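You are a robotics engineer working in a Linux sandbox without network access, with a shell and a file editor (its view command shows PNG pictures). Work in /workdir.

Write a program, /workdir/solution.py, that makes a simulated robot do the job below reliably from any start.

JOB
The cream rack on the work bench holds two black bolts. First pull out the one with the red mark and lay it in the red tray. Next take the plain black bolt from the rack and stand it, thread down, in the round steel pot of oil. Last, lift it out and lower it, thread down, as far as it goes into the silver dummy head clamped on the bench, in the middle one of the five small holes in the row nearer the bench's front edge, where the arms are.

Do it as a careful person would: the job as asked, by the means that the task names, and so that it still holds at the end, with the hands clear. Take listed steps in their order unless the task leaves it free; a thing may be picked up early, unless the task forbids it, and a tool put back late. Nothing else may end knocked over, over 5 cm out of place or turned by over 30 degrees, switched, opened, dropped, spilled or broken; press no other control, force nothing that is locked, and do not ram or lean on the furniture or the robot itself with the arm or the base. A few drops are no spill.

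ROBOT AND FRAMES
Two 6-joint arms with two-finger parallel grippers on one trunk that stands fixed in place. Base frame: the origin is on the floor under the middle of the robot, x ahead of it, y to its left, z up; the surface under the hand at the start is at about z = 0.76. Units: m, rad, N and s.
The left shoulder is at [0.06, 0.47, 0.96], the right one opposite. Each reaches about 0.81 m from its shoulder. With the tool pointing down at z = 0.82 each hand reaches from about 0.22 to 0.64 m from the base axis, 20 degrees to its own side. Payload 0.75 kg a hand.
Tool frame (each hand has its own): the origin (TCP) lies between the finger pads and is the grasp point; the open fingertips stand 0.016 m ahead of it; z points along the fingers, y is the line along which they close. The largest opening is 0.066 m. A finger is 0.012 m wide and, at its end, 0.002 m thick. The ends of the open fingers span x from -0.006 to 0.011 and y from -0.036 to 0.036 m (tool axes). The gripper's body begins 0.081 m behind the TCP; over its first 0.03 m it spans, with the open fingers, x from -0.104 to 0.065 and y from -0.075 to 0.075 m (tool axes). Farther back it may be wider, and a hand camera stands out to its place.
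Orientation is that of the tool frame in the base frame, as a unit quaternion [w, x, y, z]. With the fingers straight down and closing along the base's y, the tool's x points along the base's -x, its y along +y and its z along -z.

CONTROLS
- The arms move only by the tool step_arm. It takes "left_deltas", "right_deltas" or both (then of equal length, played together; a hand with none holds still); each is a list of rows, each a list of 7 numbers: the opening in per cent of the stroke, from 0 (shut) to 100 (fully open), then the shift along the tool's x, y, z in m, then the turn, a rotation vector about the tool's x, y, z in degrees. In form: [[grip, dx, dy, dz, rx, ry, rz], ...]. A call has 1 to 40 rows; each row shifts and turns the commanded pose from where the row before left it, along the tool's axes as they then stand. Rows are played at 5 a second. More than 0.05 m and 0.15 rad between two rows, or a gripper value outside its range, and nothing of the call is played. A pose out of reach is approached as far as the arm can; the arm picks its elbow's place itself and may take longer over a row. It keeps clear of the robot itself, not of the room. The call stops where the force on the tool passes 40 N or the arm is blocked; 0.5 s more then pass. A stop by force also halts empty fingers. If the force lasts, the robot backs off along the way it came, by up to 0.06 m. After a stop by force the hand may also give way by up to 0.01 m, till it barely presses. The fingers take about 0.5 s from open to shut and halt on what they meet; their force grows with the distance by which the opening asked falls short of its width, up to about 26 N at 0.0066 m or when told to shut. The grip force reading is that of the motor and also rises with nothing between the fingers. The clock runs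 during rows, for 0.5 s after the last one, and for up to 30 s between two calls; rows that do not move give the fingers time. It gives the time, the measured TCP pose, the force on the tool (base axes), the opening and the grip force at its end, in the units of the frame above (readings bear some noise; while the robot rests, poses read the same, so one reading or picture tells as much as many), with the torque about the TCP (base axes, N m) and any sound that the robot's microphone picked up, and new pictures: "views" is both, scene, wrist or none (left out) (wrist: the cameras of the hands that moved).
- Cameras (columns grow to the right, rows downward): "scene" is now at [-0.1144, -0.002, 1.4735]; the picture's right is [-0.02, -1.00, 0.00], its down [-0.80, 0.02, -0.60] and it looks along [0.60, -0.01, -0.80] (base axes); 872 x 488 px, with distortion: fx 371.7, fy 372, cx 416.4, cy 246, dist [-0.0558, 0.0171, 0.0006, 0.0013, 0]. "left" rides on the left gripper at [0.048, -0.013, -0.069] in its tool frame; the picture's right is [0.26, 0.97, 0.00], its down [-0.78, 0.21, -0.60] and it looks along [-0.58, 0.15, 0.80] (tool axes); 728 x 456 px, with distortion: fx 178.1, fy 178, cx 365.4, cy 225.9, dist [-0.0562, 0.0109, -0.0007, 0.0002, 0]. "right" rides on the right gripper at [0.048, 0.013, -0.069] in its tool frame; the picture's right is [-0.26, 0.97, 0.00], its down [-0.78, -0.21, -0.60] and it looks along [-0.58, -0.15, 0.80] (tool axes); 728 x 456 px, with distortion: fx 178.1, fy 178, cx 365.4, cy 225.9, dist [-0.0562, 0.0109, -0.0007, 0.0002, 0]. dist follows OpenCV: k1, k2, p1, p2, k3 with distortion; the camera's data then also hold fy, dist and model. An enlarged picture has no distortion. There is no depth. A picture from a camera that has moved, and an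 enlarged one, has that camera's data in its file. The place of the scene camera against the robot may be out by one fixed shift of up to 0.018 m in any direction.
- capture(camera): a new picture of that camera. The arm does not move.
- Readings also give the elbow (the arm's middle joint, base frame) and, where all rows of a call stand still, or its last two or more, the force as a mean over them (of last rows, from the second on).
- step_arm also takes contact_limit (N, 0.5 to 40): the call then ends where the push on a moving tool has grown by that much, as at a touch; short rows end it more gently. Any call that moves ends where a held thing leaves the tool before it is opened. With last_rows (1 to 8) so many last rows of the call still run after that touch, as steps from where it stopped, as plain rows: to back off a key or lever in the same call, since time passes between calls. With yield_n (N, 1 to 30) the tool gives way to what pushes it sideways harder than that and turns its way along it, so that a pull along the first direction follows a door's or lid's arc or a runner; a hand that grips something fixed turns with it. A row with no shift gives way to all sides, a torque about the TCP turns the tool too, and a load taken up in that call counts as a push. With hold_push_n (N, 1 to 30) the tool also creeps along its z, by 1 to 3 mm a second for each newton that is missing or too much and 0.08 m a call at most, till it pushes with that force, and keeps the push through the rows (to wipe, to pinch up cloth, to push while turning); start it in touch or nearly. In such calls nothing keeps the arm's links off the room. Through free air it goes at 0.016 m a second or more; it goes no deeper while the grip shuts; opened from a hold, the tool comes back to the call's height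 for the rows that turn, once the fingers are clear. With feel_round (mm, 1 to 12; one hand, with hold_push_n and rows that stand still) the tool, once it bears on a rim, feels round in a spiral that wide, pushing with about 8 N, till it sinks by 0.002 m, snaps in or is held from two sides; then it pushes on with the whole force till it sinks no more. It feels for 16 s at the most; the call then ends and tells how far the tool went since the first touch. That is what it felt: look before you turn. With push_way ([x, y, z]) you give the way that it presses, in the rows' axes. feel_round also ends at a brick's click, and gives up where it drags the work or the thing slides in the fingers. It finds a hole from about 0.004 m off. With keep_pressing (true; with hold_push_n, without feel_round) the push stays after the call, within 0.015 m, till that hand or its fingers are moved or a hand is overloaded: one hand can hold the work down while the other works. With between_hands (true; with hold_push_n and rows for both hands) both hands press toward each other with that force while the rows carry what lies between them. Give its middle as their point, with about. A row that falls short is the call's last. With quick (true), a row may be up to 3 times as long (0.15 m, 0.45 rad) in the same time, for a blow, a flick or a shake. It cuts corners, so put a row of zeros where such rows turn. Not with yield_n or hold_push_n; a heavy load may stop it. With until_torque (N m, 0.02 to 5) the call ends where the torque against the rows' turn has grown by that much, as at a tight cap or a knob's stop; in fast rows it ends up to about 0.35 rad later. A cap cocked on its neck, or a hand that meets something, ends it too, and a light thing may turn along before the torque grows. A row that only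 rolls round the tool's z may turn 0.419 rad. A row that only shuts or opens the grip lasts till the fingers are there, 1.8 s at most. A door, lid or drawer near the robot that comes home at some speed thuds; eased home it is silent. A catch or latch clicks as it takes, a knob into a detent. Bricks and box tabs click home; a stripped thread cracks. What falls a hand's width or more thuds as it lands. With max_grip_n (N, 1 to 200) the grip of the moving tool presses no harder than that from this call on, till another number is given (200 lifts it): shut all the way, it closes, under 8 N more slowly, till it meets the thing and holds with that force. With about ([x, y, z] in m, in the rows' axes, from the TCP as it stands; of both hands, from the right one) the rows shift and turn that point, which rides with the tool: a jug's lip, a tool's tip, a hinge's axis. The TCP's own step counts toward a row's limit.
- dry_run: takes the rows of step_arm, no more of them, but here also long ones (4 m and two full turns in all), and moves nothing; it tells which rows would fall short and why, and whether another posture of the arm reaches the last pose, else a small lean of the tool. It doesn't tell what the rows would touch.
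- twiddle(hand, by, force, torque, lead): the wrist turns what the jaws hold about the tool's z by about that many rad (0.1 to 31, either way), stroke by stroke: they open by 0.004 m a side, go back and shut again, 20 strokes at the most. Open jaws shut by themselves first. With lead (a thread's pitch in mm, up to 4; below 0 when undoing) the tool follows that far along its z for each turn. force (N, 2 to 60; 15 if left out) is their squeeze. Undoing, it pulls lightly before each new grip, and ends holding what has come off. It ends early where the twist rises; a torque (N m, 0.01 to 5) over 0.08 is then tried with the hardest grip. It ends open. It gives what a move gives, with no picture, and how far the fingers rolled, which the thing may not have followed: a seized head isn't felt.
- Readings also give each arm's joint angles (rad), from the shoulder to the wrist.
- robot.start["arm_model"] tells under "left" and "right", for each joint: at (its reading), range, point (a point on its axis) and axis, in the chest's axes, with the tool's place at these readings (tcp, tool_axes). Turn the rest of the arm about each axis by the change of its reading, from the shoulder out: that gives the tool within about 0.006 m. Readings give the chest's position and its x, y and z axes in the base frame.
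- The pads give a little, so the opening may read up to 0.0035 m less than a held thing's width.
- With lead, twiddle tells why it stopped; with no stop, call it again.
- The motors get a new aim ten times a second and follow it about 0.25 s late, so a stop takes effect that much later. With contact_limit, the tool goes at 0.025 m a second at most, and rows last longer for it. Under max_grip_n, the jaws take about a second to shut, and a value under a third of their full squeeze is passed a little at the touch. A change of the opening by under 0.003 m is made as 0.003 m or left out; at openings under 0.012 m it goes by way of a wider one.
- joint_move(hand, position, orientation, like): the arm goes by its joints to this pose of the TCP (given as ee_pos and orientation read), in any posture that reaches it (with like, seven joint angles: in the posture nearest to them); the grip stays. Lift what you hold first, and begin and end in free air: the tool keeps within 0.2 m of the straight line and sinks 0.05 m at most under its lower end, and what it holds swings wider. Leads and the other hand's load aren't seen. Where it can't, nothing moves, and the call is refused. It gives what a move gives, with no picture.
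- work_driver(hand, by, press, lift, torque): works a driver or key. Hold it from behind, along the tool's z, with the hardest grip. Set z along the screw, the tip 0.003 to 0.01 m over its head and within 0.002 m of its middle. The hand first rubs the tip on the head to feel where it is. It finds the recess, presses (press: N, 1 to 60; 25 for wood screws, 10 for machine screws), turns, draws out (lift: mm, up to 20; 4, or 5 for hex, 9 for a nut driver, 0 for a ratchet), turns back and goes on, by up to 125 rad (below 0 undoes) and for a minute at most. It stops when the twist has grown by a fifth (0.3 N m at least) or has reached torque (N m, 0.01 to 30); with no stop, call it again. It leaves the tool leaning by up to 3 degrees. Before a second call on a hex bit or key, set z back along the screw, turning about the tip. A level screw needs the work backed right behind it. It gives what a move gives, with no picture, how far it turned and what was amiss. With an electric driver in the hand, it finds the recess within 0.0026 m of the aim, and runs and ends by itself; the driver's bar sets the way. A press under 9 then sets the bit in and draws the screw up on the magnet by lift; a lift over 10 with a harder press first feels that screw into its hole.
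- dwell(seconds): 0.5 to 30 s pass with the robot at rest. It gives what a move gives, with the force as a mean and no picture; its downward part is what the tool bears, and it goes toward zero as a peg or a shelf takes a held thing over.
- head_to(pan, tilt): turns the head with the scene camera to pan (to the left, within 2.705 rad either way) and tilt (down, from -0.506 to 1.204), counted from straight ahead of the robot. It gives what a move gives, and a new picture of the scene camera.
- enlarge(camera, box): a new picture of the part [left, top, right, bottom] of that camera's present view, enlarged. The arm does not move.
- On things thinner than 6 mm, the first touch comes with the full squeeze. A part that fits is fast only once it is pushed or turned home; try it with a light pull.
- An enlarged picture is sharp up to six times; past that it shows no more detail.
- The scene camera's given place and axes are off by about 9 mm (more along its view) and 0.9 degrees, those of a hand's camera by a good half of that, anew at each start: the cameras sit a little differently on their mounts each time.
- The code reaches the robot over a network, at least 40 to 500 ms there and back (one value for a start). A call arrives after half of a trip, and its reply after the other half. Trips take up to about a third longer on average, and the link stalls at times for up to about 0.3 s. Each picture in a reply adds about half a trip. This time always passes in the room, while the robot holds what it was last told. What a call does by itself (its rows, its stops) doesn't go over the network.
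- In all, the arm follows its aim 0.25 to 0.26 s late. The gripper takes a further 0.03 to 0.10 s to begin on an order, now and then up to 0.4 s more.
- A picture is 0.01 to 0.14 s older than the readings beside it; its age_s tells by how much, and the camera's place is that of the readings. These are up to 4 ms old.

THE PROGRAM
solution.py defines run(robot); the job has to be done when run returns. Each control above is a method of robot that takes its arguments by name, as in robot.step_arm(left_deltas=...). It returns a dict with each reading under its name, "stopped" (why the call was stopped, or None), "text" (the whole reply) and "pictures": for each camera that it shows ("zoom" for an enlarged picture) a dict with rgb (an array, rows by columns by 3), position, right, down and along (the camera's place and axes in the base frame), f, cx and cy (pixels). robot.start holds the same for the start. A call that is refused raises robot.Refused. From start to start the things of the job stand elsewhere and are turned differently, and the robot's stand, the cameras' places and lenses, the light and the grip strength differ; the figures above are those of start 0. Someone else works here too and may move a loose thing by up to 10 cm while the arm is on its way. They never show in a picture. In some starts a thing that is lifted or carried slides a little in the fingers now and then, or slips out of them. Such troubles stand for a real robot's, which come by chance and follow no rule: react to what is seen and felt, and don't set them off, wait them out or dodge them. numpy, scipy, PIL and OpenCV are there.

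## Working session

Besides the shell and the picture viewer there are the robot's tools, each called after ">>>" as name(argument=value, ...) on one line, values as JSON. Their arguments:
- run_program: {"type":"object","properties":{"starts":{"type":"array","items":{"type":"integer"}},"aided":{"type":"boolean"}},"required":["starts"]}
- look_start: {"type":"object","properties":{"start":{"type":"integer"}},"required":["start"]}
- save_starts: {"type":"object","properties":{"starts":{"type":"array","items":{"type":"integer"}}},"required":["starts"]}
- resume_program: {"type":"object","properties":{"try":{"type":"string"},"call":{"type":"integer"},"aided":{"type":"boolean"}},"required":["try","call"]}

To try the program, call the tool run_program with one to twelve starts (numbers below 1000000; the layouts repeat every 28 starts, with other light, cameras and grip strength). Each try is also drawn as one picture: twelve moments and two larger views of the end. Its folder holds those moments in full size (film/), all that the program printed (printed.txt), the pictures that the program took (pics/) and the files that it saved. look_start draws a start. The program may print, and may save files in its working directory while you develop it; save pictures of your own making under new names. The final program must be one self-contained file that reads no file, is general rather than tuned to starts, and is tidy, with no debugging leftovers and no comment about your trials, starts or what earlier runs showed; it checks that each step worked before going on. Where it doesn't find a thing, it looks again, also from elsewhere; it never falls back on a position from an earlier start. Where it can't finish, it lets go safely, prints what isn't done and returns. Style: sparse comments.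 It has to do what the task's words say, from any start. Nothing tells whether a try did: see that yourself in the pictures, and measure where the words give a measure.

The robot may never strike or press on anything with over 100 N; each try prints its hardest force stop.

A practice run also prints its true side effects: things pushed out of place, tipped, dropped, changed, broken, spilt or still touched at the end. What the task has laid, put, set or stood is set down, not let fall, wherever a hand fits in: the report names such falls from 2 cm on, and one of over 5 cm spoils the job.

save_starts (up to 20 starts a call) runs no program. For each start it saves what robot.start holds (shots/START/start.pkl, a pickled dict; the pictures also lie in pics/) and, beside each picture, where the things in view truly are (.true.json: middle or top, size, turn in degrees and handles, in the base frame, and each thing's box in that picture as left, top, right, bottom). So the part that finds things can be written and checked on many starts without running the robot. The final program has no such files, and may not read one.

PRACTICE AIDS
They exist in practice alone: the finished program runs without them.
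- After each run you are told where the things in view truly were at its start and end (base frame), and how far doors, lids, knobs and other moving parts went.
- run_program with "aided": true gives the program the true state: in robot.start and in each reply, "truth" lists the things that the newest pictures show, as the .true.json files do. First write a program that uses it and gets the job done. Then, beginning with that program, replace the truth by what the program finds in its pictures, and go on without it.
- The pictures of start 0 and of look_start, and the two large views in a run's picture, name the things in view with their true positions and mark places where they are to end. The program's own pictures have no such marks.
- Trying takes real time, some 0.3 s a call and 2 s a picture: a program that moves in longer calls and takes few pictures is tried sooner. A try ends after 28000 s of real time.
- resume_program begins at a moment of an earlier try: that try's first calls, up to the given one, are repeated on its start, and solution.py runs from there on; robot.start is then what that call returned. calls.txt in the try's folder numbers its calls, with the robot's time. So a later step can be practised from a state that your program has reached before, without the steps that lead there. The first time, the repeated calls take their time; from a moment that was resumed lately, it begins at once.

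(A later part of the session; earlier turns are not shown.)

View /workdir/tmp/m.png

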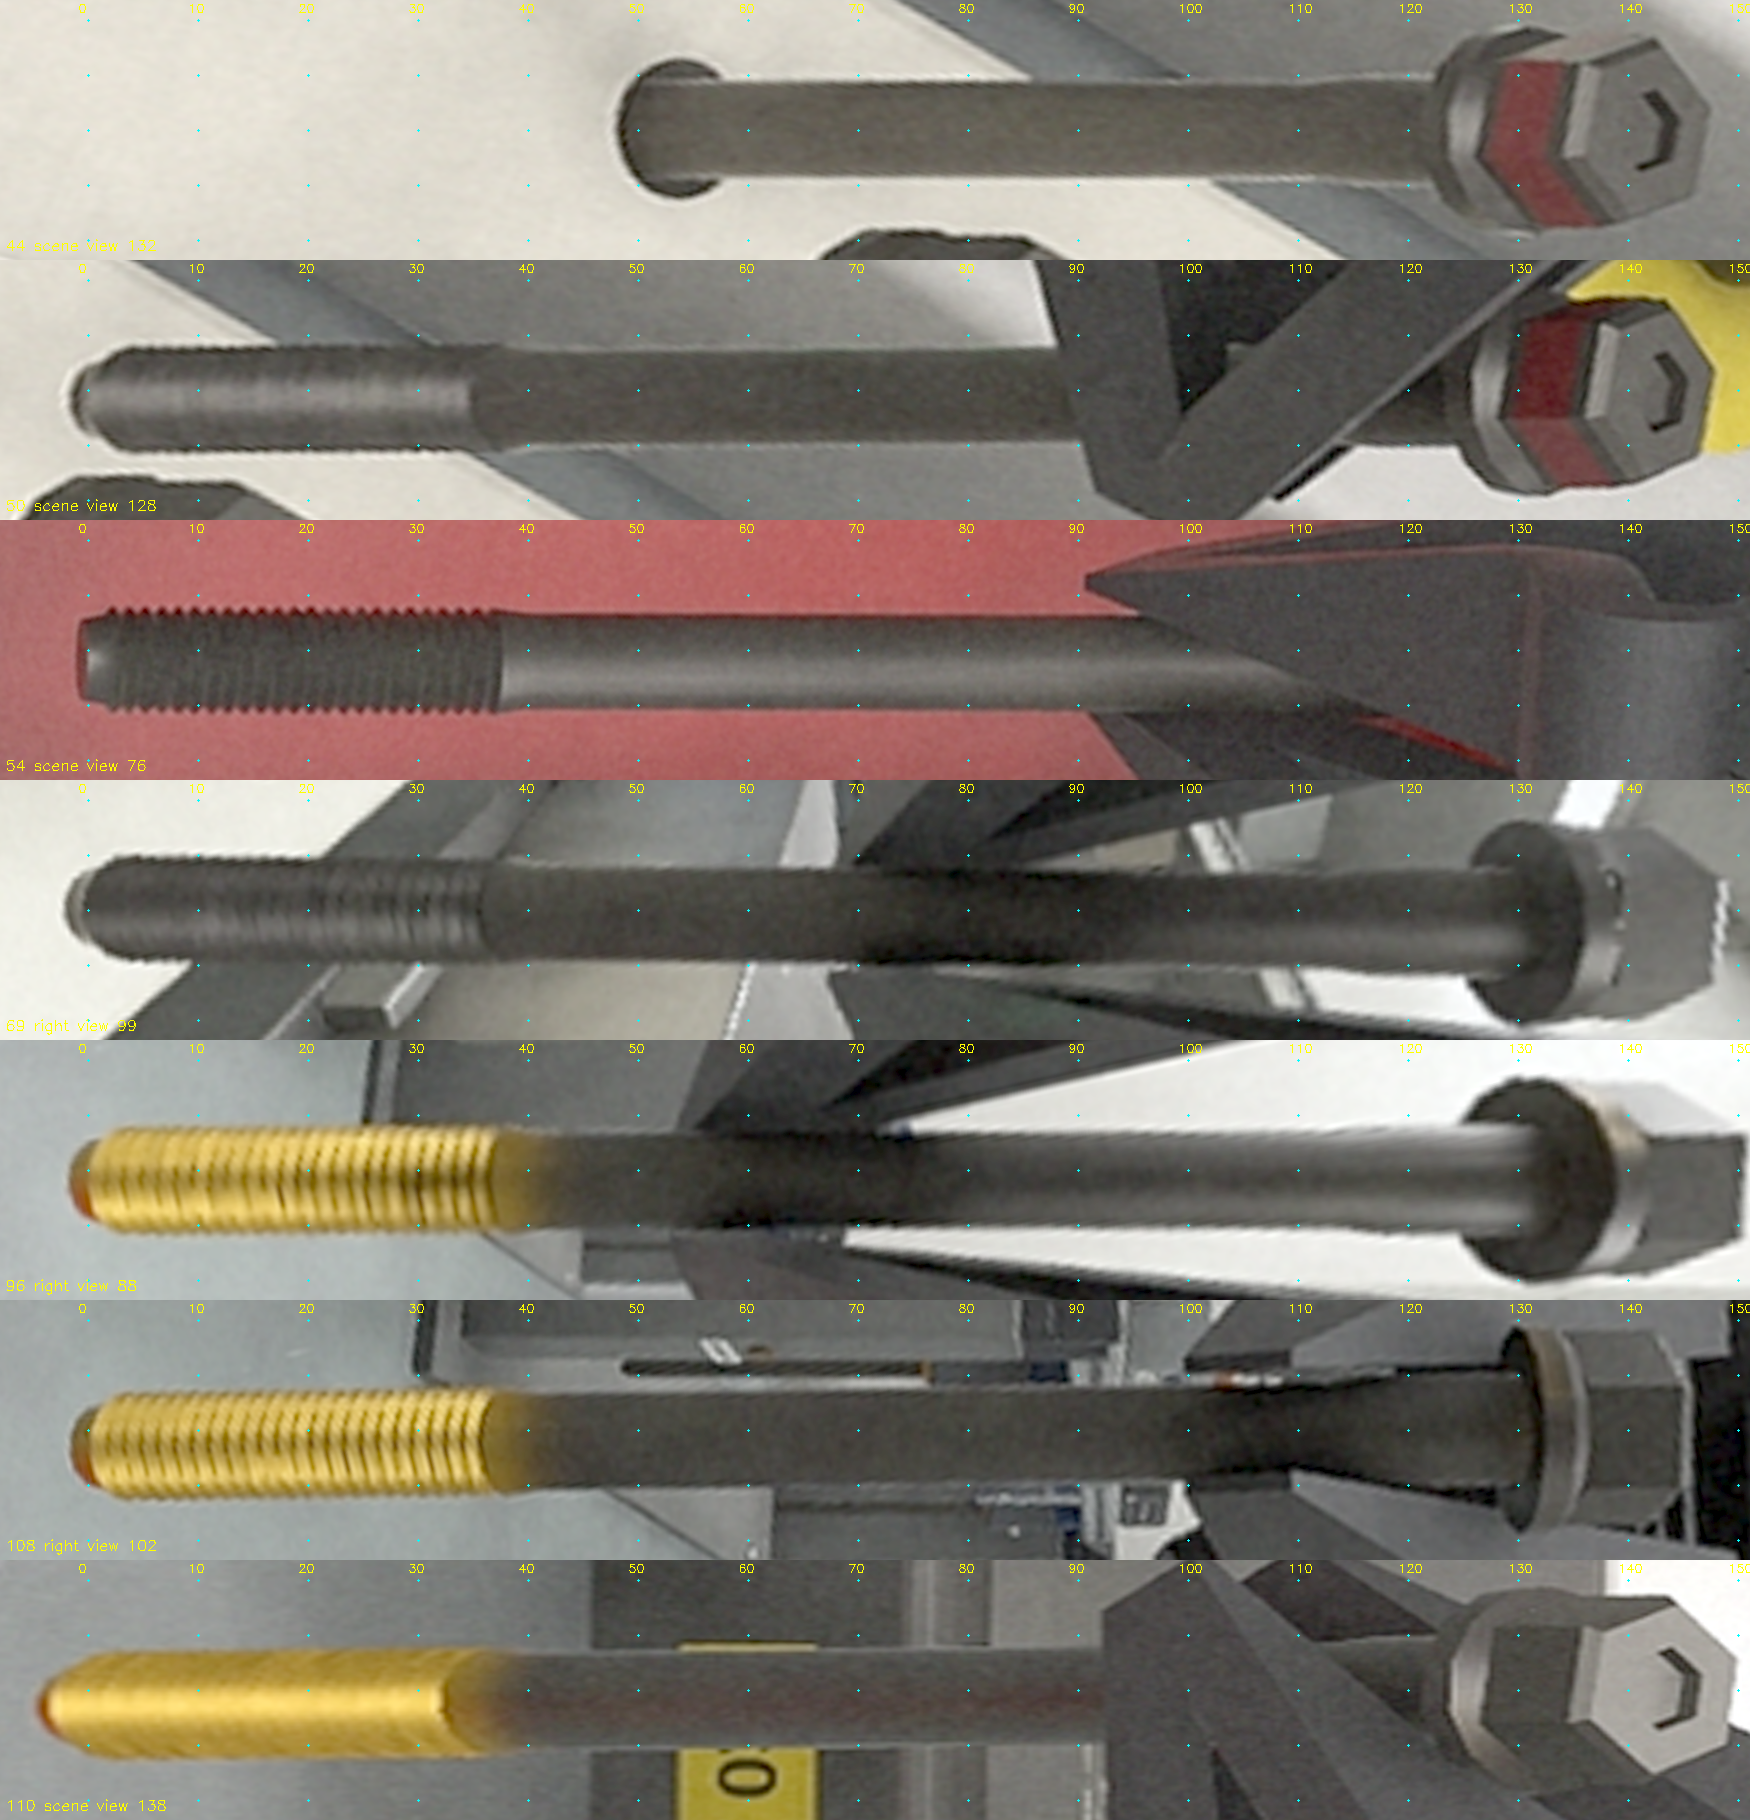

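```bash
cd /workdir; ls; ls src dev runs; wc -l src/*.py dev/*.py; cat src/a_kin.py
```

```text
dev
pics
runs
shots
solution.py
src
start0
tmp
dev:
__pycache__
base.py
core.py
e1.py
e2.py
e3.py
e4.py
e5.py
e6.py
mk.sh
mont.py
pnp.py
wrap.py

runs:
003_start0
004_start0
004_start28
005_start0
006_start6
007_start6
008_start0
009_start0
010_start0
011_start0
012_start0
013_start0
014_start0
015_start0
016_start0
017_start0

src:
a_kin.py
b_cal.py
c_arm.py
d_cell.py
e_plan.py
   231 src/a_kin.py
   268 src/b_cal.py
   121 src/c_arm.py
   144 src/d_cell.py
   118 src/e_plan.py
    82 dev/base.py
   882 dev/core.py
    31 dev/e1.py
    25 dev/e2.py
    61 dev/e3.py
    13 dev/e4.py
    34 dev/e5.py
    31 dev/e6.py
    18 dev/mont.py
   101 dev/pnp.py
    47 dev/wrap.py
  2207 total
"""Put the red-marked bolt in the tray, oil the plain bolt and set it in the dummy head.

The arms and cameras are calibrated on the hole patterns of the head and the rack.
All places are in the frame that this gives: the base frame with the bench at BENCH.
"""
import functools
import itertools
from collections import namedtuple

import cv2
import numpy as np
from scipy.ndimage import map_coordinates
from scipy.optimize import least_squares
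from scipy.spatial.transform import Rotation

UP = np.array([0.0, 0.0, 1.0])
DEG = np.pi / 180

# Sizes of the things, in m.
BENCH = 0.76
HEAD_TOP, RACK_TOP = BENCH + 0.114, BENCH + 0.06
RACK_FLOOR = BENCH + 0.006
BOLT_LENGTH, SHANK_LENGTH, SHANK_RADIUS, FLANGE_RADIUS = 0.142, 0.129, 0.005, 0.0095
POT_RIM, POT_FLOOR, POT_RADIUS = BENCH + 0.06, BENCH + 0.004, 0.039
TRAY_RIM, TRAY_FLOOR, TRAY_HALF = BENCH + 0.04, BENCH + 0.004, np.array([0.085, 0.055])
# Holes as x, y, z and radius, from the middle of the top face.
HOLES = {
    'head': np.array([(0, 0.096 * k, 0, 0.0265) for k in (-1.5, -0.5, 0.5, 1.5)]
                     + [(x, 0.096 * k, -0.001, 0.0057) for x in (-0.0477, 0.0477) for k in range(-2, 3)]),
    'rack': np.array([(0.05 * k, y, 0, 0.0063) for k in range(-2, 3) for y in (-0.022, 0.022)]),
}

# The robot. Joint angles are kept with the right arm's signs and without the fixed third joint.
HANDS = ('right', 'left')
OTHER = {'right': 'left', 'left': 'right'}
SHOULDER = {'right': np.array([0.06, -0.47, 0.96]), 'left': np.array([0.06, 0.47, 0.96])}
SIGN = {'right': np.ones(6), 'left': np.array([-1, 1, 1, -1, 1, -1.0])}
ELBOW_OFFSET, UPPER_ARM, FOREARM, HAND_LENGTH = 0.05955, 0.3, 0.3, 0.1998
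LOWEST = np.array([-2.2, -1.7, 0.45, -2.9, -1.72, -2.9])
HIGHEST = np.array([2.2, 1.15, 3.0, 2.9, 2.1, 2.9])
STROKE = 0.066


class Trouble(Exception):
    """A step did not work."""


# ---------------------------------------------------------------- geometry

def unit(v):
    v = np.asarray(v, float)
    return v / np.linalg.norm(v, axis=-1, keepdims=True)


def turn(vector):
    return cv2.Rodrigues(np.array(vector, float))[0]


def rotvec(R):
    return Rotation.from_matrix(R).as_rotvec()


def frame(p=(0, 0, 0), R=None):
    T = np.eye(4)
    T[:3, 3] = p
    if R is not None:
        T[:3, :3] = R
    return T


def inverse(T):
    return frame(-T[:3, :3].T @ T[:3, 3], T[:3, :3].T)


def apply(T, points):
    return np.asarray(points) @ T[:3, :3].T + T[:3, 3]


def nudge(six):
    return frame(six[:3], turn(six[3:]))


def gap(A, B):
    """Shift and turn from pose A to pose B, in A's axes."""
    D = inverse(A) @ B
    return np.r_[D[:3, 3], rotvec(D[:3, :3])]


def shifted(T, v):
    return frame(T[:3, 3] + v, T[:3, :3])


def between(A, B, part):
    return A @ nudge(gap(A, B) * part)


def flat(azimuth):
    azimuth = np.asarray(azimuth, float)
    return np.stack([np.cos(azimuth), np.sin(azimuth), 0 * azimuth], -1)


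def bearing(hand, p):
    return np.arctan2(p[1] - SHOULDER[hand][1], p[0] - SHOULDER[hand][0])


def pointing(p, azimuth, pitch, roll=0.0):
    """Tool pose whose fingers point along the azimuth and down by the pitch."""
    return frame(p, turn(azimuth * UP) @ turn([0, np.pi / 2 + pitch, 0]) @ turn(roll * UP))


def slopes(function, x, step=1e-5):
    y = function(x)
    return np.column_stack([(function(x + step * e) - y) / step for e in np.eye(len(x))])


# ---------------------------------------------------------------- kinematics

def links(hand, q, extra=(0, 0, 0)):
    """Frames of the upper arm (at the shoulder), the forearm (at the elbow) and the tool."""
    upper = frame(SHOULDER[hand], turn([0, 0, q[0]]) @ turn([0, q[1], 0]))
    fore = upper @ frame([ELBOW_OFFSET, 0, UPPER_ARM + extra[0]], turn([0, q[2], 0]))
    wrist = turn([0, 0, q[3]]) @ turn([0, q[4], 0]) @ turn([0, 0, q[5]])
    tool = fore @ frame((FOREARM + extra[1]) * UP + (HAND_LENGTH + extra[2]) * wrist[:, 2], wrist)
    return upper, fore, tool


def forward(hand, q):
    return links(hand, q)[2]


def gravity_load(hand, q):
    """Rough torque of the arm's own weight about each joint."""
    upper, fore, tool = links(hand, q)
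    wrist = apply(fore, FOREARM * UP)
    masses = [(1, 0.8, apply(upper, 0.2 * UP)), (2, 0.8, apply(fore, 0.19 * UP)), (5, 0.75, apply(tool, -0.11 * UP))]
    axes = [UP, upper[:3, 1], upper[:3, 1], fore[:3, 2], fore[:3, :3] @ [-np.sin(q[3]), np.cos(q[3]), 0], tool[:3, 2]]
    pivots = [upper[:3, 3], upper[:3, 3], fore[:3, 3], wrist, wrist, wrist]
    load = np.zeros(6)
    for j, (axis, pivot) in enumerate(zip(axes, pivots)):
        lever = sum(mass * (centre - pivot) for last, mass, centre in masses if last >= j)
        load[j] = 9.81 * (axis[1] * lever[0] - axis[0] * lever[1])
    return load


def postures(hand, T):
    """The elbow-up joint angles, within the joints' ranges, that put the tool at T."""
    w = T[:3, 3] - HAND_LENGTH * T[:3, 2] - SHOULDER[hand]
    span, upper = np.linalg.norm(w), np.hypot(ELBOW_OFFSET, UPPER_ARM)
    if not 0.05 < span < upper + FOREARM:
        return []
    bend = np.arctan2(ELBOW_OFFSET, UPPER_ARM)
    shoulder = np.arccos(w[2] / span) - np.arccos((upper ** 2 + span ** 2 - FOREARM ** 2) / (2 * upper * span)) - bend
    elbow = np.arccos((span ** 2 - upper ** 2 - FOREARM ** 2) / (2 * upper * FOREARM)) + bend
    waist = np.arctan2(w[1], w[0])
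    R = (turn([0, 0, waist]) @ turn([0, shoulder + elbow, 0])).T @ T[:3, :3]
    found = []
    for s in (1, -1):
        q = np.array([waist, shoulder, elbow, np.arctan2(s * R[1, 2], s * R[0, 2]),
                      s * np.arccos(np.clip(R[2, 2], -1, 1)), np.arctan2(s * R[2, 1], -s * R[2, 0])])
        if (q > LOWEST).all() and (q < HIGHEST).all():
            found.append(q)
    return found


def posture_near(hand, T, q):
    return min(postures(hand, T), key=lambda c: np.abs(c - q).sum(), default=None)


# ---------------------------------------------------------------- clearance

def box(T, low, high):
    low, high = np.array(low, float), np.array(high, float)
    return T @ frame((low + high) / 2), (high - low) / 2


def lattice(low, high, spacing):
    counts = np.ceil((np.array(high) - low) / spacing).astype(int) + 1
    return np.array(list(itertools.product(*map(np.linspace, low, high, counts))))


# Sections through a finger: z, least x, greatest x, thickness.
FINGER = np.array([(17, -3, 8, 1), (5, -8, 10, 7), (-8, -13, 13, 13), (-21, -18, 16, 19), (-35, -23, 19, 25),
                   (-50, -29, 27, 28), (-61, -26, 25, 28), (-72, -22, 22, 28)]) / 1000
ARM_PARTS = (((-0.03, -0.035, 0.06), (0.09, 0.035, 0.33)), ((-0.035, -0.04, -0.03), (0.035, 0.04, 0.32)))
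FOREARM_POINTS = lattice(*ARM_PARTS[1], 0.045)


def palm_parts(hand):
    side = 0.013 if hand == 'right' else -0.013
    return [((-0.026, -0.077, -0.102), (0.022, 0.077, -0.071)), ((-0.117, -0.03, -0.14), (-0.03, 0.03, -0.093)),
            ((0.022, side - 0.013, -0.09), (0.066, side + 0.013, -0.066)), ((-0.04, -0.035, -0.2), (0.033, 0.035, -0.102))]


def hand_boxes(hand, T, width):
    parts = palm_parts(hand)
    sections = np.vstack([np.linspace(FINGER[0], FINGER[3], 8), FINGER[4:]])
    for pair in zip(sections, sections[1:]):
        (far, back, _, _), (near, _, front, thick) = np.min(pair, 0), np.max(pair, 0)
        parts += [((back, width / 2, far), (front, width / 2 + thick, near)),
                  ((back, -width / 2 - thick, far), (front, -width / 2, near))]
    return [box(T, *part) for part in parts]


def arm_boxes(hand, frames, width):
    return [box(T, *part) for T, part in zip(frames, ARM_PARTS)] + hand_boxes(hand, frames[2], width)


@functools.cache
def hand_points(hand, millimetres):
    half = millimetres / 2000
    fingers = [lattice((back, half, z), (front, half + thick, z), 0.015) for z, back, front, thick in FINGER]
    return np.vstack([*fingers, *(f * [1, -1, 1] for f in fingers), *(lattice(*part, 0.02) for part in palm_parts(hand))])


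def arm_points(hand, frames, width):
    return np.vstack([apply(frames[2], hand_points(hand, round(1000 * width))), apply(frames[1], FOREARM_POINTS)])


def clearance(points, boxes):
    """Least distance of the points from the boxes; below zero inside."""
    least = 1.0
    middle = points.mean(0)
    radius = np.linalg.norm(points - middle, axis=1).max()
    for T, half in boxes:
        if np.linalg.norm(np.maximum(np.abs((middle - T[:3, 3]) @ T[:3, :3]) - half, 0)) > radius + min(least, 0.05):
            continue
        d = np.abs((points - T[:3, 3]) @ T[:3, :3]) - half
        least = min(least, (np.linalg.norm(np.maximum(d, 0), axis=1) + np.minimum(d.max(1), 0)).min())
    return least
```

```bash
cd /workdir; cat src/b_cal.py
```

```text
# ---------------------------------------------------------------- pictures

class View:
    """A picture with its camera's pose: x to the right, y down, z along the view."""

    def __init__(self, camera, picture):
        self.camera = camera
        self.rgb = np.asarray(picture['rgb'])
        self.grey = self.rgb.mean(2).astype(np.float32)
        self.f = np.array([picture['f'], picture.get('fy', picture['f'])], float)
        self.centre = np.array([picture['cx'], picture['cy']], float)
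        self.dist = np.array(picture.get('dist', np.zeros(5)), float)
        U, _, V = np.linalg.svd(np.column_stack([picture['right'], picture['down'], picture['along']]))
        self.reading = frame(picture['position'], U @ V)
        self.pose = self.reading

    @property
    def eye(self):
        return self.pose[:3, 3]

    def project(self, points, pose=None):
        pose = self.pose if pose is None else pose
        d = (np.asarray(points) - pose[:3, 3]) @ pose[:3, :3]
        depth = np.maximum(d[..., 2], 0.3 * np.hypot(d[..., 0], d[..., 1]) + 1e-6)
        x, y = d[..., 0] / depth, d[..., 1] / depth
        k1, k2, p1, p2, k3 = self.dist
        r2 = x * x + y * y
        k = 1 + r2 * (k1 + r2 * (k2 + r2 * k3))
        return np.stack([x * k + 2 * p1 * x * y + p2 * (r2 + 2 * x * x),
                         y * k + 2 * p2 * x * y + p1 * (r2 + 2 * y * y)], -1) * self.f + self.centre

    def rays(self, pixels):
        K = np.array([[self.f[0], 0, self.centre[0]], [0, self.f[1], self.centre[1]], [0, 0, 1]])
        xy = cv2.undistortPointsIter(np.array(pixels, float).reshape(-1, 1, 2), K, self.dist, None, None,
                                     (cv2.TERM_CRITERIA_COUNT, 30, 0)).reshape(-1, 2)
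        return unit(np.c_[xy, np.ones(len(xy))]) @ self.pose[:3, :3].T

    def on_level(self, pixels, z):
        rays = self.rays(pixels)
        return self.eye + rays * (z - self.eye[2]) / np.minimum(rays[:, 2:], -0.02)

    def scale(self, points):
        """Pixels per metre at the points."""
        return self.f[0] / np.maximum((np.asarray(points) - self.eye) @ self.pose[:3, 2], 0.02)

    def shows(self, points, border=0):
        uv = self.project(points)
        return ((uv >= border) & (uv <= np.array(self.grey.shape[::-1]) - 1 - border)).all(-1)


def sample(image, pixels):
    return map_coordinates(image, [pixels[..., 1], pixels[..., 0]], order=1, cval=np.nan)


def blurred(image, sigma):
    return cv2.GaussianBlur(image, (0, 0), max(sigma, 0.5))


def brightening_edges(grey, pixels, normals, reach):
    """Along each normal, the offset of the sharpest step from dark to bright, and its height."""
    offsets = np.arange(-reach - 1.5, reach + 1.51, 0.5)
    profile = np.nan_to_num(sample(grey, pixels[:, None] + offsets[:, None] * normals[:, None]), nan=-1e4)
    rise = profile[:, 4:] - profile[:, :-4]
    offsets = offsets[2:-2]
    peak = rise.argmax(1)
    height = rise.max(1)
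    weight = np.clip(rise - 0.6 * height[:, None], 1e-9, None) * (np.abs(offsets - offsets[peak, None]) < 2.1)
    sound = (profile.min(1) >= 0) & (peak > 0) & (peak < len(offsets) - 1)
    return weight @ offsets / weight.sum(1), np.where(sound, height, 0)


def dark_spots(view):
    """Dark ellipses on a bright ground, as column, row and long diameter."""
    grey = blurred(view.grey, 0.6)
    ring = np.linspace(0, 2 * np.pi, 16, endpoint=False)
    spots = []
    for level in (45, 65, 90, 120, 150):
        for outline in cv2.findContours((grey < level).astype(np.uint8), cv2.RETR_LIST, cv2.CHAIN_APPROX_NONE)[0]:
            area = -cv2.contourArea(outline, True)
            if len(outline) < 5 or area <= 0:
                continue
            middle, (short, long), angle = cv2.fitEllipse(outline)
            if not 2 < long < 400 or short < 0.15 * long:
                continue
            if abs(area / (np.pi * short * long / 4) - 1) > (0.1 if area > 40 else 0.35):
                continue
            around = np.c_[(0.6 * short + 2.5) * np.cos(ring), (0.6 * long + 2.5) * np.sin(ring)]
            outside = sample(grey, middle + around @ turn(angle * DEG * UP)[:2, :2].T)
            inside = sample(grey, np.array([middle]))[0]
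            if np.percentile(outside, 20) > max(1.5 * inside, 70):
                spots.append((abs(level - (inside + np.median(outside)) / 2), *middle, long + 1, short + 1))
    kept = []
    for _, u, v, long, short in sorted(spots):
        if all(np.hypot(u - k[0], v - k[1]) > 0.4 * short + 1.5 for k in kept):
            kept.append((u, v, long))
    return np.array(kept).reshape(-1, 3)


def find_pattern(views, name, height):
    """Middle and turn of the head's or the rack's hole pattern, wherever it lies on the bench."""
    holes = HOLES[name]
    seen, radii = [], []
    for view in views:
        spots = dark_spots(view)
        if len(spots):
            points = view.on_level(spots[:, :2], height)
            seen.append(points[:, 0] + 1j * points[:, 1])
            radii.append(spots[:, 2] / view.scale(points) / 2)
    if not seen:
        return None
    seen, radii = np.concatenate(seen), np.concatenate(radii)
    model = holes[:, 0] + 1j * holes[:, 1]
    alike = np.abs(np.log(radii / holes[:, 3:])) < 0.4
    best, found = 0.55 * len(holes), None
    for a, b in itertools.combinations(range(len(holes)), 2):
        for i, j in itertools.product(np.flatnonzero(alike[a]), np.flatnonzero(alike[b])):
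            spin = (seen[j] - seen[i]) / (model[b] - model[a])
            if abs(abs(spin) - 1) > 0.07:
                continue
            middle = seen[i] - spin * model[a]
            misses = np.where(alike, np.abs((middle + spin * model)[:, None] - seen), 1).min(1)
            score = np.exp(-(misses / 0.006) ** 2).sum()
            if score > best:
                best, found = score, (middle.real, middle.imag, np.angle(spin ** 2) / 2)
    return found


def match_spots(view, holes, doubt):
    """Pairs of hole and dark spot, for a camera whose direction is in doubt by that angle."""
    spots = dark_spots(view)
    if len(spots) < 3:
        return [], []
    seen, wanted = view.rays(spots[:, :2]), unit(holes[:, :3] - view.eye)
    ratio = spots[:, 2] / (2 * holes[:, 3] * view.scale(holes[:, :3]))[:, None]
    possible = (wanted @ seen.T > np.cos(doubt)) & (ratio > 0.55) & (ratio < 2.2)
    weight = np.where(holes[:, 3] > 0.01, 2, 1)
    best, pairs = 4.5, ([], [])
    for (a, i), (b, j) in itertools.combinations(zip(*np.nonzero(possible)), 2):
        apart = np.linalg.norm(wanted[a] - wanted[b])
        if apart < 0.1 or abs(np.linalg.norm(seen[i] - seen[j]) - apart) > 0.1 * apart:
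            continue
        spin = Rotation.align_vectors(wanted[[a, b]], seen[[i, j]])[0]
        misses = np.where(possible, np.linalg.norm(wanted[:, None] - spin.apply(seen), axis=2), 1)
        score = weight @ np.exp(-(misses.min(1) / 0.015) ** 2)
        if score > best and spin.magnitude() < doubt:
            hit = np.flatnonzero(misses.min(1) < 0.02)
            best, pairs = score, (hit, spots[misses.argmin(1)[hit], :2])
    return pairs


# ---------------------------------------------------------------- calibration

class Calibration:
    """A Kalman filter over the places of the head and the rack and the flaws of arms and cameras."""

    # Shift and tilt of the base, joint offsets, sag under load, link lengths, camera mount.
    ARM_SPREAD = np.r_[[0.003] * 3, [0.25 * DEG] * 2, np.array([0.7, 0.7, 1, 2, 2, 2]) * DEG,
                       np.array([0.05, 0.2, 0.3]) * DEG, [0.001] * 3, [0.004] * 3, [0.5 * DEG] * 3]
    PART = {'head': slice(0, 4), 'rack': slice(4, 8), 'scene': slice(8, 17),
            'right': slice(17, 40), 'left': slice(40, 63)}
    JITTER = np.r_[[0.0003] * 3, [0.05 * DEG] * 3]

    def __init__(self):
        spread = np.r_[0.03, 0.03, 0.0003, 3 * DEG, 0.03, 0.03, 0.0003, 3 * DEG,
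                       [0.007] * 3, [0.8 * DEG] * 3, [0.01] * 3, self.ARM_SPREAD, self.ARM_SPREAD]
        self.x = np.zeros(len(spread))
        self.cov = np.diag(spread ** 2)

    def place(self, name, x=None):
        four = (self.x if x is None else x)[self.PART[name]]
        return frame(four[:3], turn(four[3] * UP))

    def holes(self, x=None):
        return np.vstack([np.c_[apply(self.place(name, x), holes[:, :3]), holes[:, 3]] for name, holes in HOLES.items()])

    def joint_errors(self, hand, q, flaws):
        errors = flaws[5:11].copy()
        errors[[1, 2, 4]] += flaws[11:14] * gravity_load(hand, q)[[1, 2, 4]]
        return errors

    def links(self, hand, q, x=None):
        """True frames of the arm whose joints read q."""
        flaws = (self.x if x is None else x)[self.PART[hand]]
        base = frame(SHOULDER[hand] + flaws[:3], turn([*flaws[3:5], 0])) @ frame(-SHOULDER[hand])
        return [base @ T for T in links(hand, q + self.joint_errors(hand, q, flaws), flaws[14:17])]

    def joints_for(self, hand, T, near):
        """Joint readings at which the tool truly is at T."""
        aim, q = T, near
        for _ in range(3):
            errors = self.joint_errors(hand, q, self.x[self.PART[hand]])
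            q = posture_near(hand, aim, q + errors)
            if q is None:
                raise Trouble('a pose is out of reach')
            q = q - errors
            aim = T @ inverse(self.links(hand, q)[2]) @ aim
        return q

    def camera(self, camera, reading, q, x=None):
        flaws = (self.x if x is None else x)[self.PART[camera]]
        if camera == 'scene':
            return shifted(reading @ nudge(flaws[:6]), flaws[6:])
        return self.links(camera, q, x)[2] @ inverse(forward(camera, q)) @ reading @ nudge(flaws[17:])

    def learn(self, view, q):
        """Fit the view's pose to the holes that it shows. Tells whether it showed enough of them."""
        before = self.camera(view.camera, view.reading, q)
        mean = np.r_[self.x[:8], np.zeros(6)]
        G = slopes(lambda x: np.r_[x[:8], gap(before, self.camera(view.camera, view.reading, q, x))], self.x)
        cov = G @ self.cov @ G.T + np.diag(np.r_[np.zeros(8), self.JITTER ** 2])
        root = np.linalg.cholesky(cov)

        def fit(misses, start):
            def residuals(w):
                z = mean + root @ w
                e = misses(self.holes(z), before @ nudge(z[8:]))
                return np.r_[np.sign(e) * np.sqrt(2 * np.log1p(e * e / 2)), w]
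            result = least_squares(residuals, start, x_scale='jac', max_nfev=30)
            view.pose = before @ nudge((mean + root @ result.x)[8:])
            return result

        view.pose = before
        holes = self.holes()
        shown = np.flatnonzero(view.shows(holes[:, :3]))
        if len(shown) < 3:
            return False
        spread = slopes(lambda z: unit(apply(inverse(before @ nudge(z[8:])), self.holes(z)[shown, :3])).ravel(), mean)
        doubt = 3 * np.linalg.norm((spread @ root).reshape(len(shown), -1), axis=1).max()
        w = np.zeros(14)
        if doubt * view.f[0] > 4:
            hit, pixels = match_spots(view, holes[shown], min(doubt + 0.02, 0.2))
            if len(hit) < 3:
                return False
            for noise in (0.03 * view.f[0], 0.006 * view.f[0]):
                w = fit(lambda h, T: (view.project(h[shown[hit], :3], T) - pixels).ravel() / noise, w).x
        for reach in (2.5, 1.5):
            owner, spoke, pixels, normals, noise = hole_edges(view, self.holes(mean + root @ w), reach)
            if len(owner) < 30 or len(set(owner)) < 3:
                view.pose = before
                return False
            result = fit(lambda h, T: ((view.project(h[owner, :3] + spoke, T) - pixels) * normals).sum(1) / noise, w)
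            w = result.x
        if np.median(np.abs(result.fun[:-14])) > 0.7 or np.abs(w).max() > 7:
            view.pose = before
            return False
        gain = self.cov @ G.T @ np.linalg.inv(root).T
        self.x = self.x + gain @ w
        self.cov = self.cov - gain @ (np.eye(14) - np.linalg.inv(result.jac.T @ result.jac)) @ gain.T
        return True


def hole_edges(view, holes, reach):
    """Measured points on the holes' rims, each with its hole and its offset from that hole's middle."""
    holes_shown = np.flatnonzero(view.shows(holes[:, :3], -40))
    counts = np.where(holes[holes_shown, 3] > 0.01, 32, 12)
    owner = np.repeat(holes_shown, counts)
    angle = np.concatenate([np.linspace(0, 2 * np.pi, n, endpoint=False) for n in counts])
    spoke = holes[owner, 3:] * flat(angle)
    pixels = view.project(holes[owner, :3] + spoke)
    along = view.project(holes[owner, :3] + holes[owner, 3:] * flat(angle + 0.01)) - pixels
    normals = unit(np.c_[-along[:, 1], along[:, 0]] + 1e-12)
    scale = view.scale(holes[owner, :3])
    offset, height = brightening_edges(view.grey, pixels, normals, reach * max(1, 0.0006 * np.median(scale)))
    good = height > 25
    pixels = pixels + offset[:, None] * normals
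    return owner[good], spoke[good], pixels[good], normals[good], np.hypot(0.4, 0.00025 * scale[good])
```

```bash
cd /workdir; cat src/c_arm.py src/d_cell.py
```

```text
# ---------------------------------------------------------------- arms

class Arm:
    """One arm. Each joint is aimed past its goal by as much as it sticks and sags."""

    SAG = np.array([0, -0.21, -0.1, -0.5, -0.55, 0]) * DEG
    FRICTION = np.array([0.17, 0.45, 0.3, 0.32, 0.27, 0.3]) * DEG
    LOAD_FRICTION = np.array([0, 0.1, 0.06, 0, 0, 0]) * DEG

    def __init__(self, cell, hand):
        self.cell, self.hand = cell, hand
        self.read()
        self.aim = self.q.copy()
        self.opening = STROKE
        self.bias = np.zeros((2, 6))
        self.held = None

    def read(self):
        reply, hand = self.cell.reply, self.hand
        q = np.delete(reply[hand + '_joint angles'], 2) * SIGN[hand]
        w, x, y, z = reply[hand + '_orientation']
        T = frame(reply[hand + '_ee_pos'], Rotation.from_quat([x, y, z, w]).as_matrix())
        weight = np.r_[[5.0] * 3, [0.5] * 3]
        J = slopes(lambda v: weight * gap(T, forward(hand, v)), q)
        self.q = q - np.linalg.solve(J.T @ J + np.eye(6), J.T @ (weight * gap(T, forward(hand, q))))
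        self.width = reply[hand + '_width']
        self.force = np.array(reply[hand + '_contact_force'])

    @property
    def tool(self):
        return self.cell.cal.links(self.hand, self.q)[2]

    def boxes(self):
        return arm_boxes(self.hand, self.cell.cal.links(self.hand, self.q), self.width)

    def lag(self, q, way):
        load = gravity_load(self.hand, q)
        return (self.SAG * load + way * (self.FRICTION + self.LOAD_FRICTION * np.abs(load))
                + self.bias[0] * (1 - way) / 2 + self.bias[1] * (1 + way) / 2)

    def learn_lag(self, way):
        miss = np.clip(self.aim - self.q - self.lag(self.q, way), -0.5 * DEG, 0.5 * DEG)
        self.bias = np.clip(self.bias + miss * np.array([way < -0.9, way > 0.9]), -1.5 * DEG, 1.5 * DEG)

    def play(self, aims, rest=1, **options):
        """Play one row for each aim. Gives the reason for a stop, or None."""
        grip = float(np.clip(100 * self.opening / STROKE, 0, 100))
        poses = [forward(self.hand, q) for q in [self.aim, *aims]]
        rows = []
        for A, B in zip(poses, poses[1:]):
            step = gap(A, B)
            parts = int(max(np.linalg.norm(step[:3]) / 0.04, np.linalg.norm(step[3:]) / 0.12)) + 1
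            for k in range(parts):
                step = gap(between(A, B, k / parts), between(A, B, (k + 1) / parts))
                rows.append([grip, *step[:3].tolist(), *(step[3:] / DEG).tolist()])
        rows += [[grip, 0, 0, 0, 0, 0, 0]] * rest
        for first in range(0, len(rows), 40):
            stop = self.cell.call('step_arm', views='none', **{self.hand + '_deltas': rows[first:first + 40]}, **options)
            if stop:
                self.aim = self.q + self.lag(self.q, np.zeros(6))
                return stop
        if len(aims):
            self.aim = aims[-1]
        return None

    def swing(self, q):
        """Go by the joints, through free air."""
        aim = q + self.lag(q, np.tanh((q - self.q) / (0.5 * DEG)))
        T = forward(self.hand, aim)
        x, y, z, w = Rotation.from_matrix(T[:3, :3]).as_quat()
        stop = self.cell.call('joint_move', hand=self.hand, position=T[:3, 3].tolist(),
                              orientation=[float(v) for v in (w, x, y, z)],
                              like=np.insert(aim * SIGN[self.hand], 2, 0).tolist())
        self.aim = self.q + self.lag(self.q, np.zeros(6)) if stop else aim
        return stop

    def follow(self, stops):
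        """Go from posture to posture, easing off and on at each."""
        aims, start = [], self.q
        for stop in stops:
            way = np.tanh((stop - start) / (0.5 * DEG))
            count = int(np.abs((stop - start) * [1.6, 1.6, 1.3, 0.7, 1, 0.7]).max() / (4.5 * DEG)) + 2
            part = np.arange(1, count + 1) / count
            aims += [q + self.lag(q, way) for q in start + np.outer(part - np.sin(2 * np.pi * part) / 10, stop - start)]
            start = stop
        return self.play(aims)

    def glide(self, T, step=0.012, free=True, **options):
        """Move the tool along a straight line to T."""
        start = self.tool
        way_to_go = gap(start, T)
        count = int(max(np.linalg.norm(way_to_go[:3]), 0.3 * np.linalg.norm(way_to_go[3:])) / step) + 1
        q, aims = self.q, []
        for k in range(1, count + 1):
            previous, q = q, self.cell.cal.joints_for(self.hand, between(start, T, k / count), q)
            way = np.tanh((q - previous) * count / (0.1 * DEG))
            aims.append(q + self.lag(q, way))
        stop = self.play(aims, **options)
        if free and not stop:
            self.learn_lag(way)
        return stop

    def settle(self, T, tolerance=0.001, point=(0, 0, 0), tries=8):
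        """Bring the tool to T, judged at the TCP and at that point of the tool frame."""
        goal = self.cell.cal.joints_for(self.hand, T, self.q)
        marks = np.array([(0, 0, 0), point, (0, 0.03, -0.03)])
        for _ in range(tries):
            if np.linalg.norm(apply(self.tool, marks) - apply(T, marks), axis=1).max() < tolerance:
                return True
            error = goal - self.q
            way = np.sign(error) * (np.abs(error) > tolerance * np.array([0.4, 0.4, 0.5, 1.5, 1.0, 3.0]))
            if self.play([goal + self.lag(goal, way)]):
                return False
            self.learn_lag(way)
        return np.linalg.norm(apply(self.tool, marks) - apply(T, marks), axis=1).max() < tolerance

    def grip(self, opening, **options):
        self.opening = opening
        return self.play([], rest=3, **options)


# ---------------------------------------------------------------- the cell

class Cell:
    """The robot with what it knows of the bench."""

    # Where the hands go to be calibrated: place from the head, swerve, pitch and roll in degrees.
    SHOWS = ((-0.22, 0.08, 0.16, 0, 85, 0), (-0.25, 0.1, 0.14, 20, 75, 55), (-0.1, 0.0, 0.15, -15, 50, -40),
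             (-0.22, -0.02, 0.13, 25, 30, 10), (-0.26, 0.06, 0.18, -10, 80, -55), (-0.18, 0.05, 0.15, 0, 60, 30),
             (-0.3, 0.12, 0.15, 10, 70, 0))

    def __init__(self, robot):
        self.robot = robot
        self.reply = robot.start
        self.cal = Calibration()
        self.arms = {hand: Arm(self, hand) for hand in HANDS}
        self.lens = {name: View(name, picture) for name, picture in robot.start['pictures'].items()}
        self.mount = {hand: inverse(forward(hand, arm.q)) @ self.lens[hand].reading for hand, arm in self.arms.items()}
        self.tray = self.pot = None
        self.bolts = {}

    def call(self, control, **arguments):
        self.reply = getattr(self.robot, control)(**arguments)
        for arm in self.arms.values():
            arm.read()
        return self.reply['stopped']

    def joints(self, camera):
        return self.arms[camera].q if camera in self.arms else None

    def placed(self, view):
        view.pose = self.cal.camera(view.camera, view.reading, self.joints(view.camera))
        return view

    def turn_head(self, pan, tilt):
        self.call('head_to', pan=pan, tilt=tilt)
        self.lens['scene'] = View('scene', self.reply['pictures']['scene'])
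        return self.placed(self.lens['scene'])

    def aimed(self, camera):
        """The camera's lens at its present pose."""
        if camera in self.arms:
            self.lens[camera].reading = forward(camera, self.arms[camera].q) @ self.mount[camera]
        return self.placed(self.lens[camera])

    def look(self, camera, points=None, margin=0.02):
        """A new picture, enlarged round the points if they fill only a part of it."""
        if points is not None:
            lens = self.aimed(camera)
            points = np.reshape(points, (-1, 3))
            size = np.array(lens.grey.shape[::-1])
            pixels, pad = lens.project(points), margin * lens.scale(points)[:, None]
            low, high = np.clip((pixels - pad).min(0), 0, size), np.clip((pixels + pad).max(0), 0, size)
            half = size / 2 * max(((high - low) / size).max(), 1 / 6)
            if half[0] < 0.4 * size[0]:
                middle = np.clip((low + high) / 2, half, size - half)
                corners = np.r_[middle - half, middle + half].round().astype(int).tolist()
                return self.placed(View(camera, self.robot.enlarge(camera=camera, box=corners)['pictures']['zoom']))
        return self.placed(View(camera, self.robot.capture(camera=camera)['pictures'][camera]))

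    def learn(self, view):
        return self.cal.learn(view, self.joints(view.camera))

    # Obstacles

    def fixtures(self):
        head, rack = self.cal.place('head'), self.cal.place('rack')
        room = np.eye(4)
        return [box(room, (-1, -2, 0), (2, 2, BENCH)),
                box(room, (-0.5, -0.7, 0), (0.185, 0.7, 0.835)),
                *(box(frame(SHOULDER[hand]), (-0.085, -0.085, -0.2), (0.085, 0.085, 0.03)) for hand in HANDS),
                box(head, (-0.1, -0.245, -0.2), (0.12, 0.225, 0)),
                box(head, (-0.125, -0.25, -0.2), (-0.1, 0.25, -0.06)),
                box(head, (-0.125, -0.19, -0.2), (-0.085, -0.12, 0.014)),
                box(head, (-0.125, 0.15, -0.2), (-0.085, 0.25, 0.014)),
                box(head, (-0.19, 0.235, -0.2), (0.2, 0.8, -0.095)),
                box(head, (-0.15, 0.255, -0.2), (0.2, 0.8, 0.185)),
                box(rack, (-0.125, -0.044, -0.1), (0.125, 0.044, 0)),
                box(rack, (-0.125, -0.21, -0.1), (0.16, -0.075, 0.014)),
                box(rack, (-0.105, -0.21, -0.1), (0.16, -0.092, 0.026)),
                box(rack, (0.02, -0.21, -0.1), (0.16, -0.075, 0.07))]

    def obstacles(self, hand=None, spare=None):
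        """Boxes round all that this hand has to keep clear of; with no hand, the arms are left out."""
        boxes = self.fixtures()
        if self.tray is not None:
            x, y = TRAY_HALF
            for s in (-1, 1):
                boxes.append((self.tray @ frame((s * (x + 0.003), 0, -0.03)), np.array([0.007, y + 0.01, 0.03])))
                boxes.append((self.tray @ frame((0, s * (y + 0.003), -0.03)), np.array([x + 0.01, 0.007, 0.03])))
            boxes.append(box(self.tray, (-x, -y, -0.1), (x, y, TRAY_FLOOR - TRAY_RIM)))
        if self.pot is not None:
            boxes += [box(frame(self.pot, turn(k * 45 * DEG * UP)), (-0.04, -0.017, -0.1), (0.04, 0.017, 0)) for k in range(4)]
        for bolt in self.bolts.values():
            if bolt is not spare and not (bolt.holder and hand in (None, bolt.holder.hand)):
                boxes += bolt.boxes()
        return boxes + (self.arms[OTHER[hand]].boxes() if hand else [])

    def travel(self, arm, goal):
        """Bring the arm to that posture, round what is in the way."""
        if arm.follow(route(arm, goal, self.obstacles(arm.hand))):
            raise Trouble(f'the {arm.hand} arm was stopped on its way')

    def go(self, arm, T, near):
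        self.travel(arm, self.cal.joints_for(arm.hand, T, near))

    def park(self, arm):
        if np.abs(arm.q - parking(arm.hand)).max() > 0.05:
            self.travel(arm, parking(arm.hand))

    def calibrate(self, arm):
        """Show the hand's camera the holes from several sides."""
        side = np.sign(SHOULDER[arm.hand][1])
        head = self.cal.place('head')
        learnt = 0
        for x, y, z, swerve, pitch, roll in self.SHOWS:
            p = apply(head, (x, y if side > 0 else -y - 0.15, z))
            T = pointing(p, bearing(arm.hand, p) + side * swerve * DEG, pitch * DEG, side * roll * DEG)
            q = min(postures(arm.hand, T), key=strain, default=None)
            if q is not None and clearance(arm_points(arm.hand, links(arm.hand, q), STROKE), self.obstacles(arm.hand)) > 0.035:
                self.travel(arm, q)
                self.call('dwell', seconds=0.5)
                learnt += self.learn(self.look(arm.hand))
            if learnt == 5:
                break
        if learnt < 3:
            raise Trouble(f"the {arm.hand} hand's camera does not find the holes")

    def survey(self):
        """Find the head and the rack with the scene camera."""
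        for pan in (0.0, -0.25, 0.25):
            self.turn_head(pan, 0.85)
            views = [self.look('scene', [(0.42, y, 0.83), (0.8, y, 0.87)], 0.03) for y in (-0.25, 0.12)]
            found = {name: find_pattern(views, name, top) for name, top in (('head', HEAD_TOP), ('rack', RACK_TOP))}
            if all(found.values()):
                break
        else:
            raise Trouble('the dummy head or the rack is not in sight')
        for name, top in (('head', HEAD_TOP), ('rack', RACK_TOP)):
            x, y, yaw = found[name]
            self.cal.x[self.cal.PART[name]] = x, y, top, yaw
        if not self.learn(self.look('scene', self.cal.holes()[:, :3], 0.03)):
            raise Trouble('the holes of the head and the rack cannot be measured')
```

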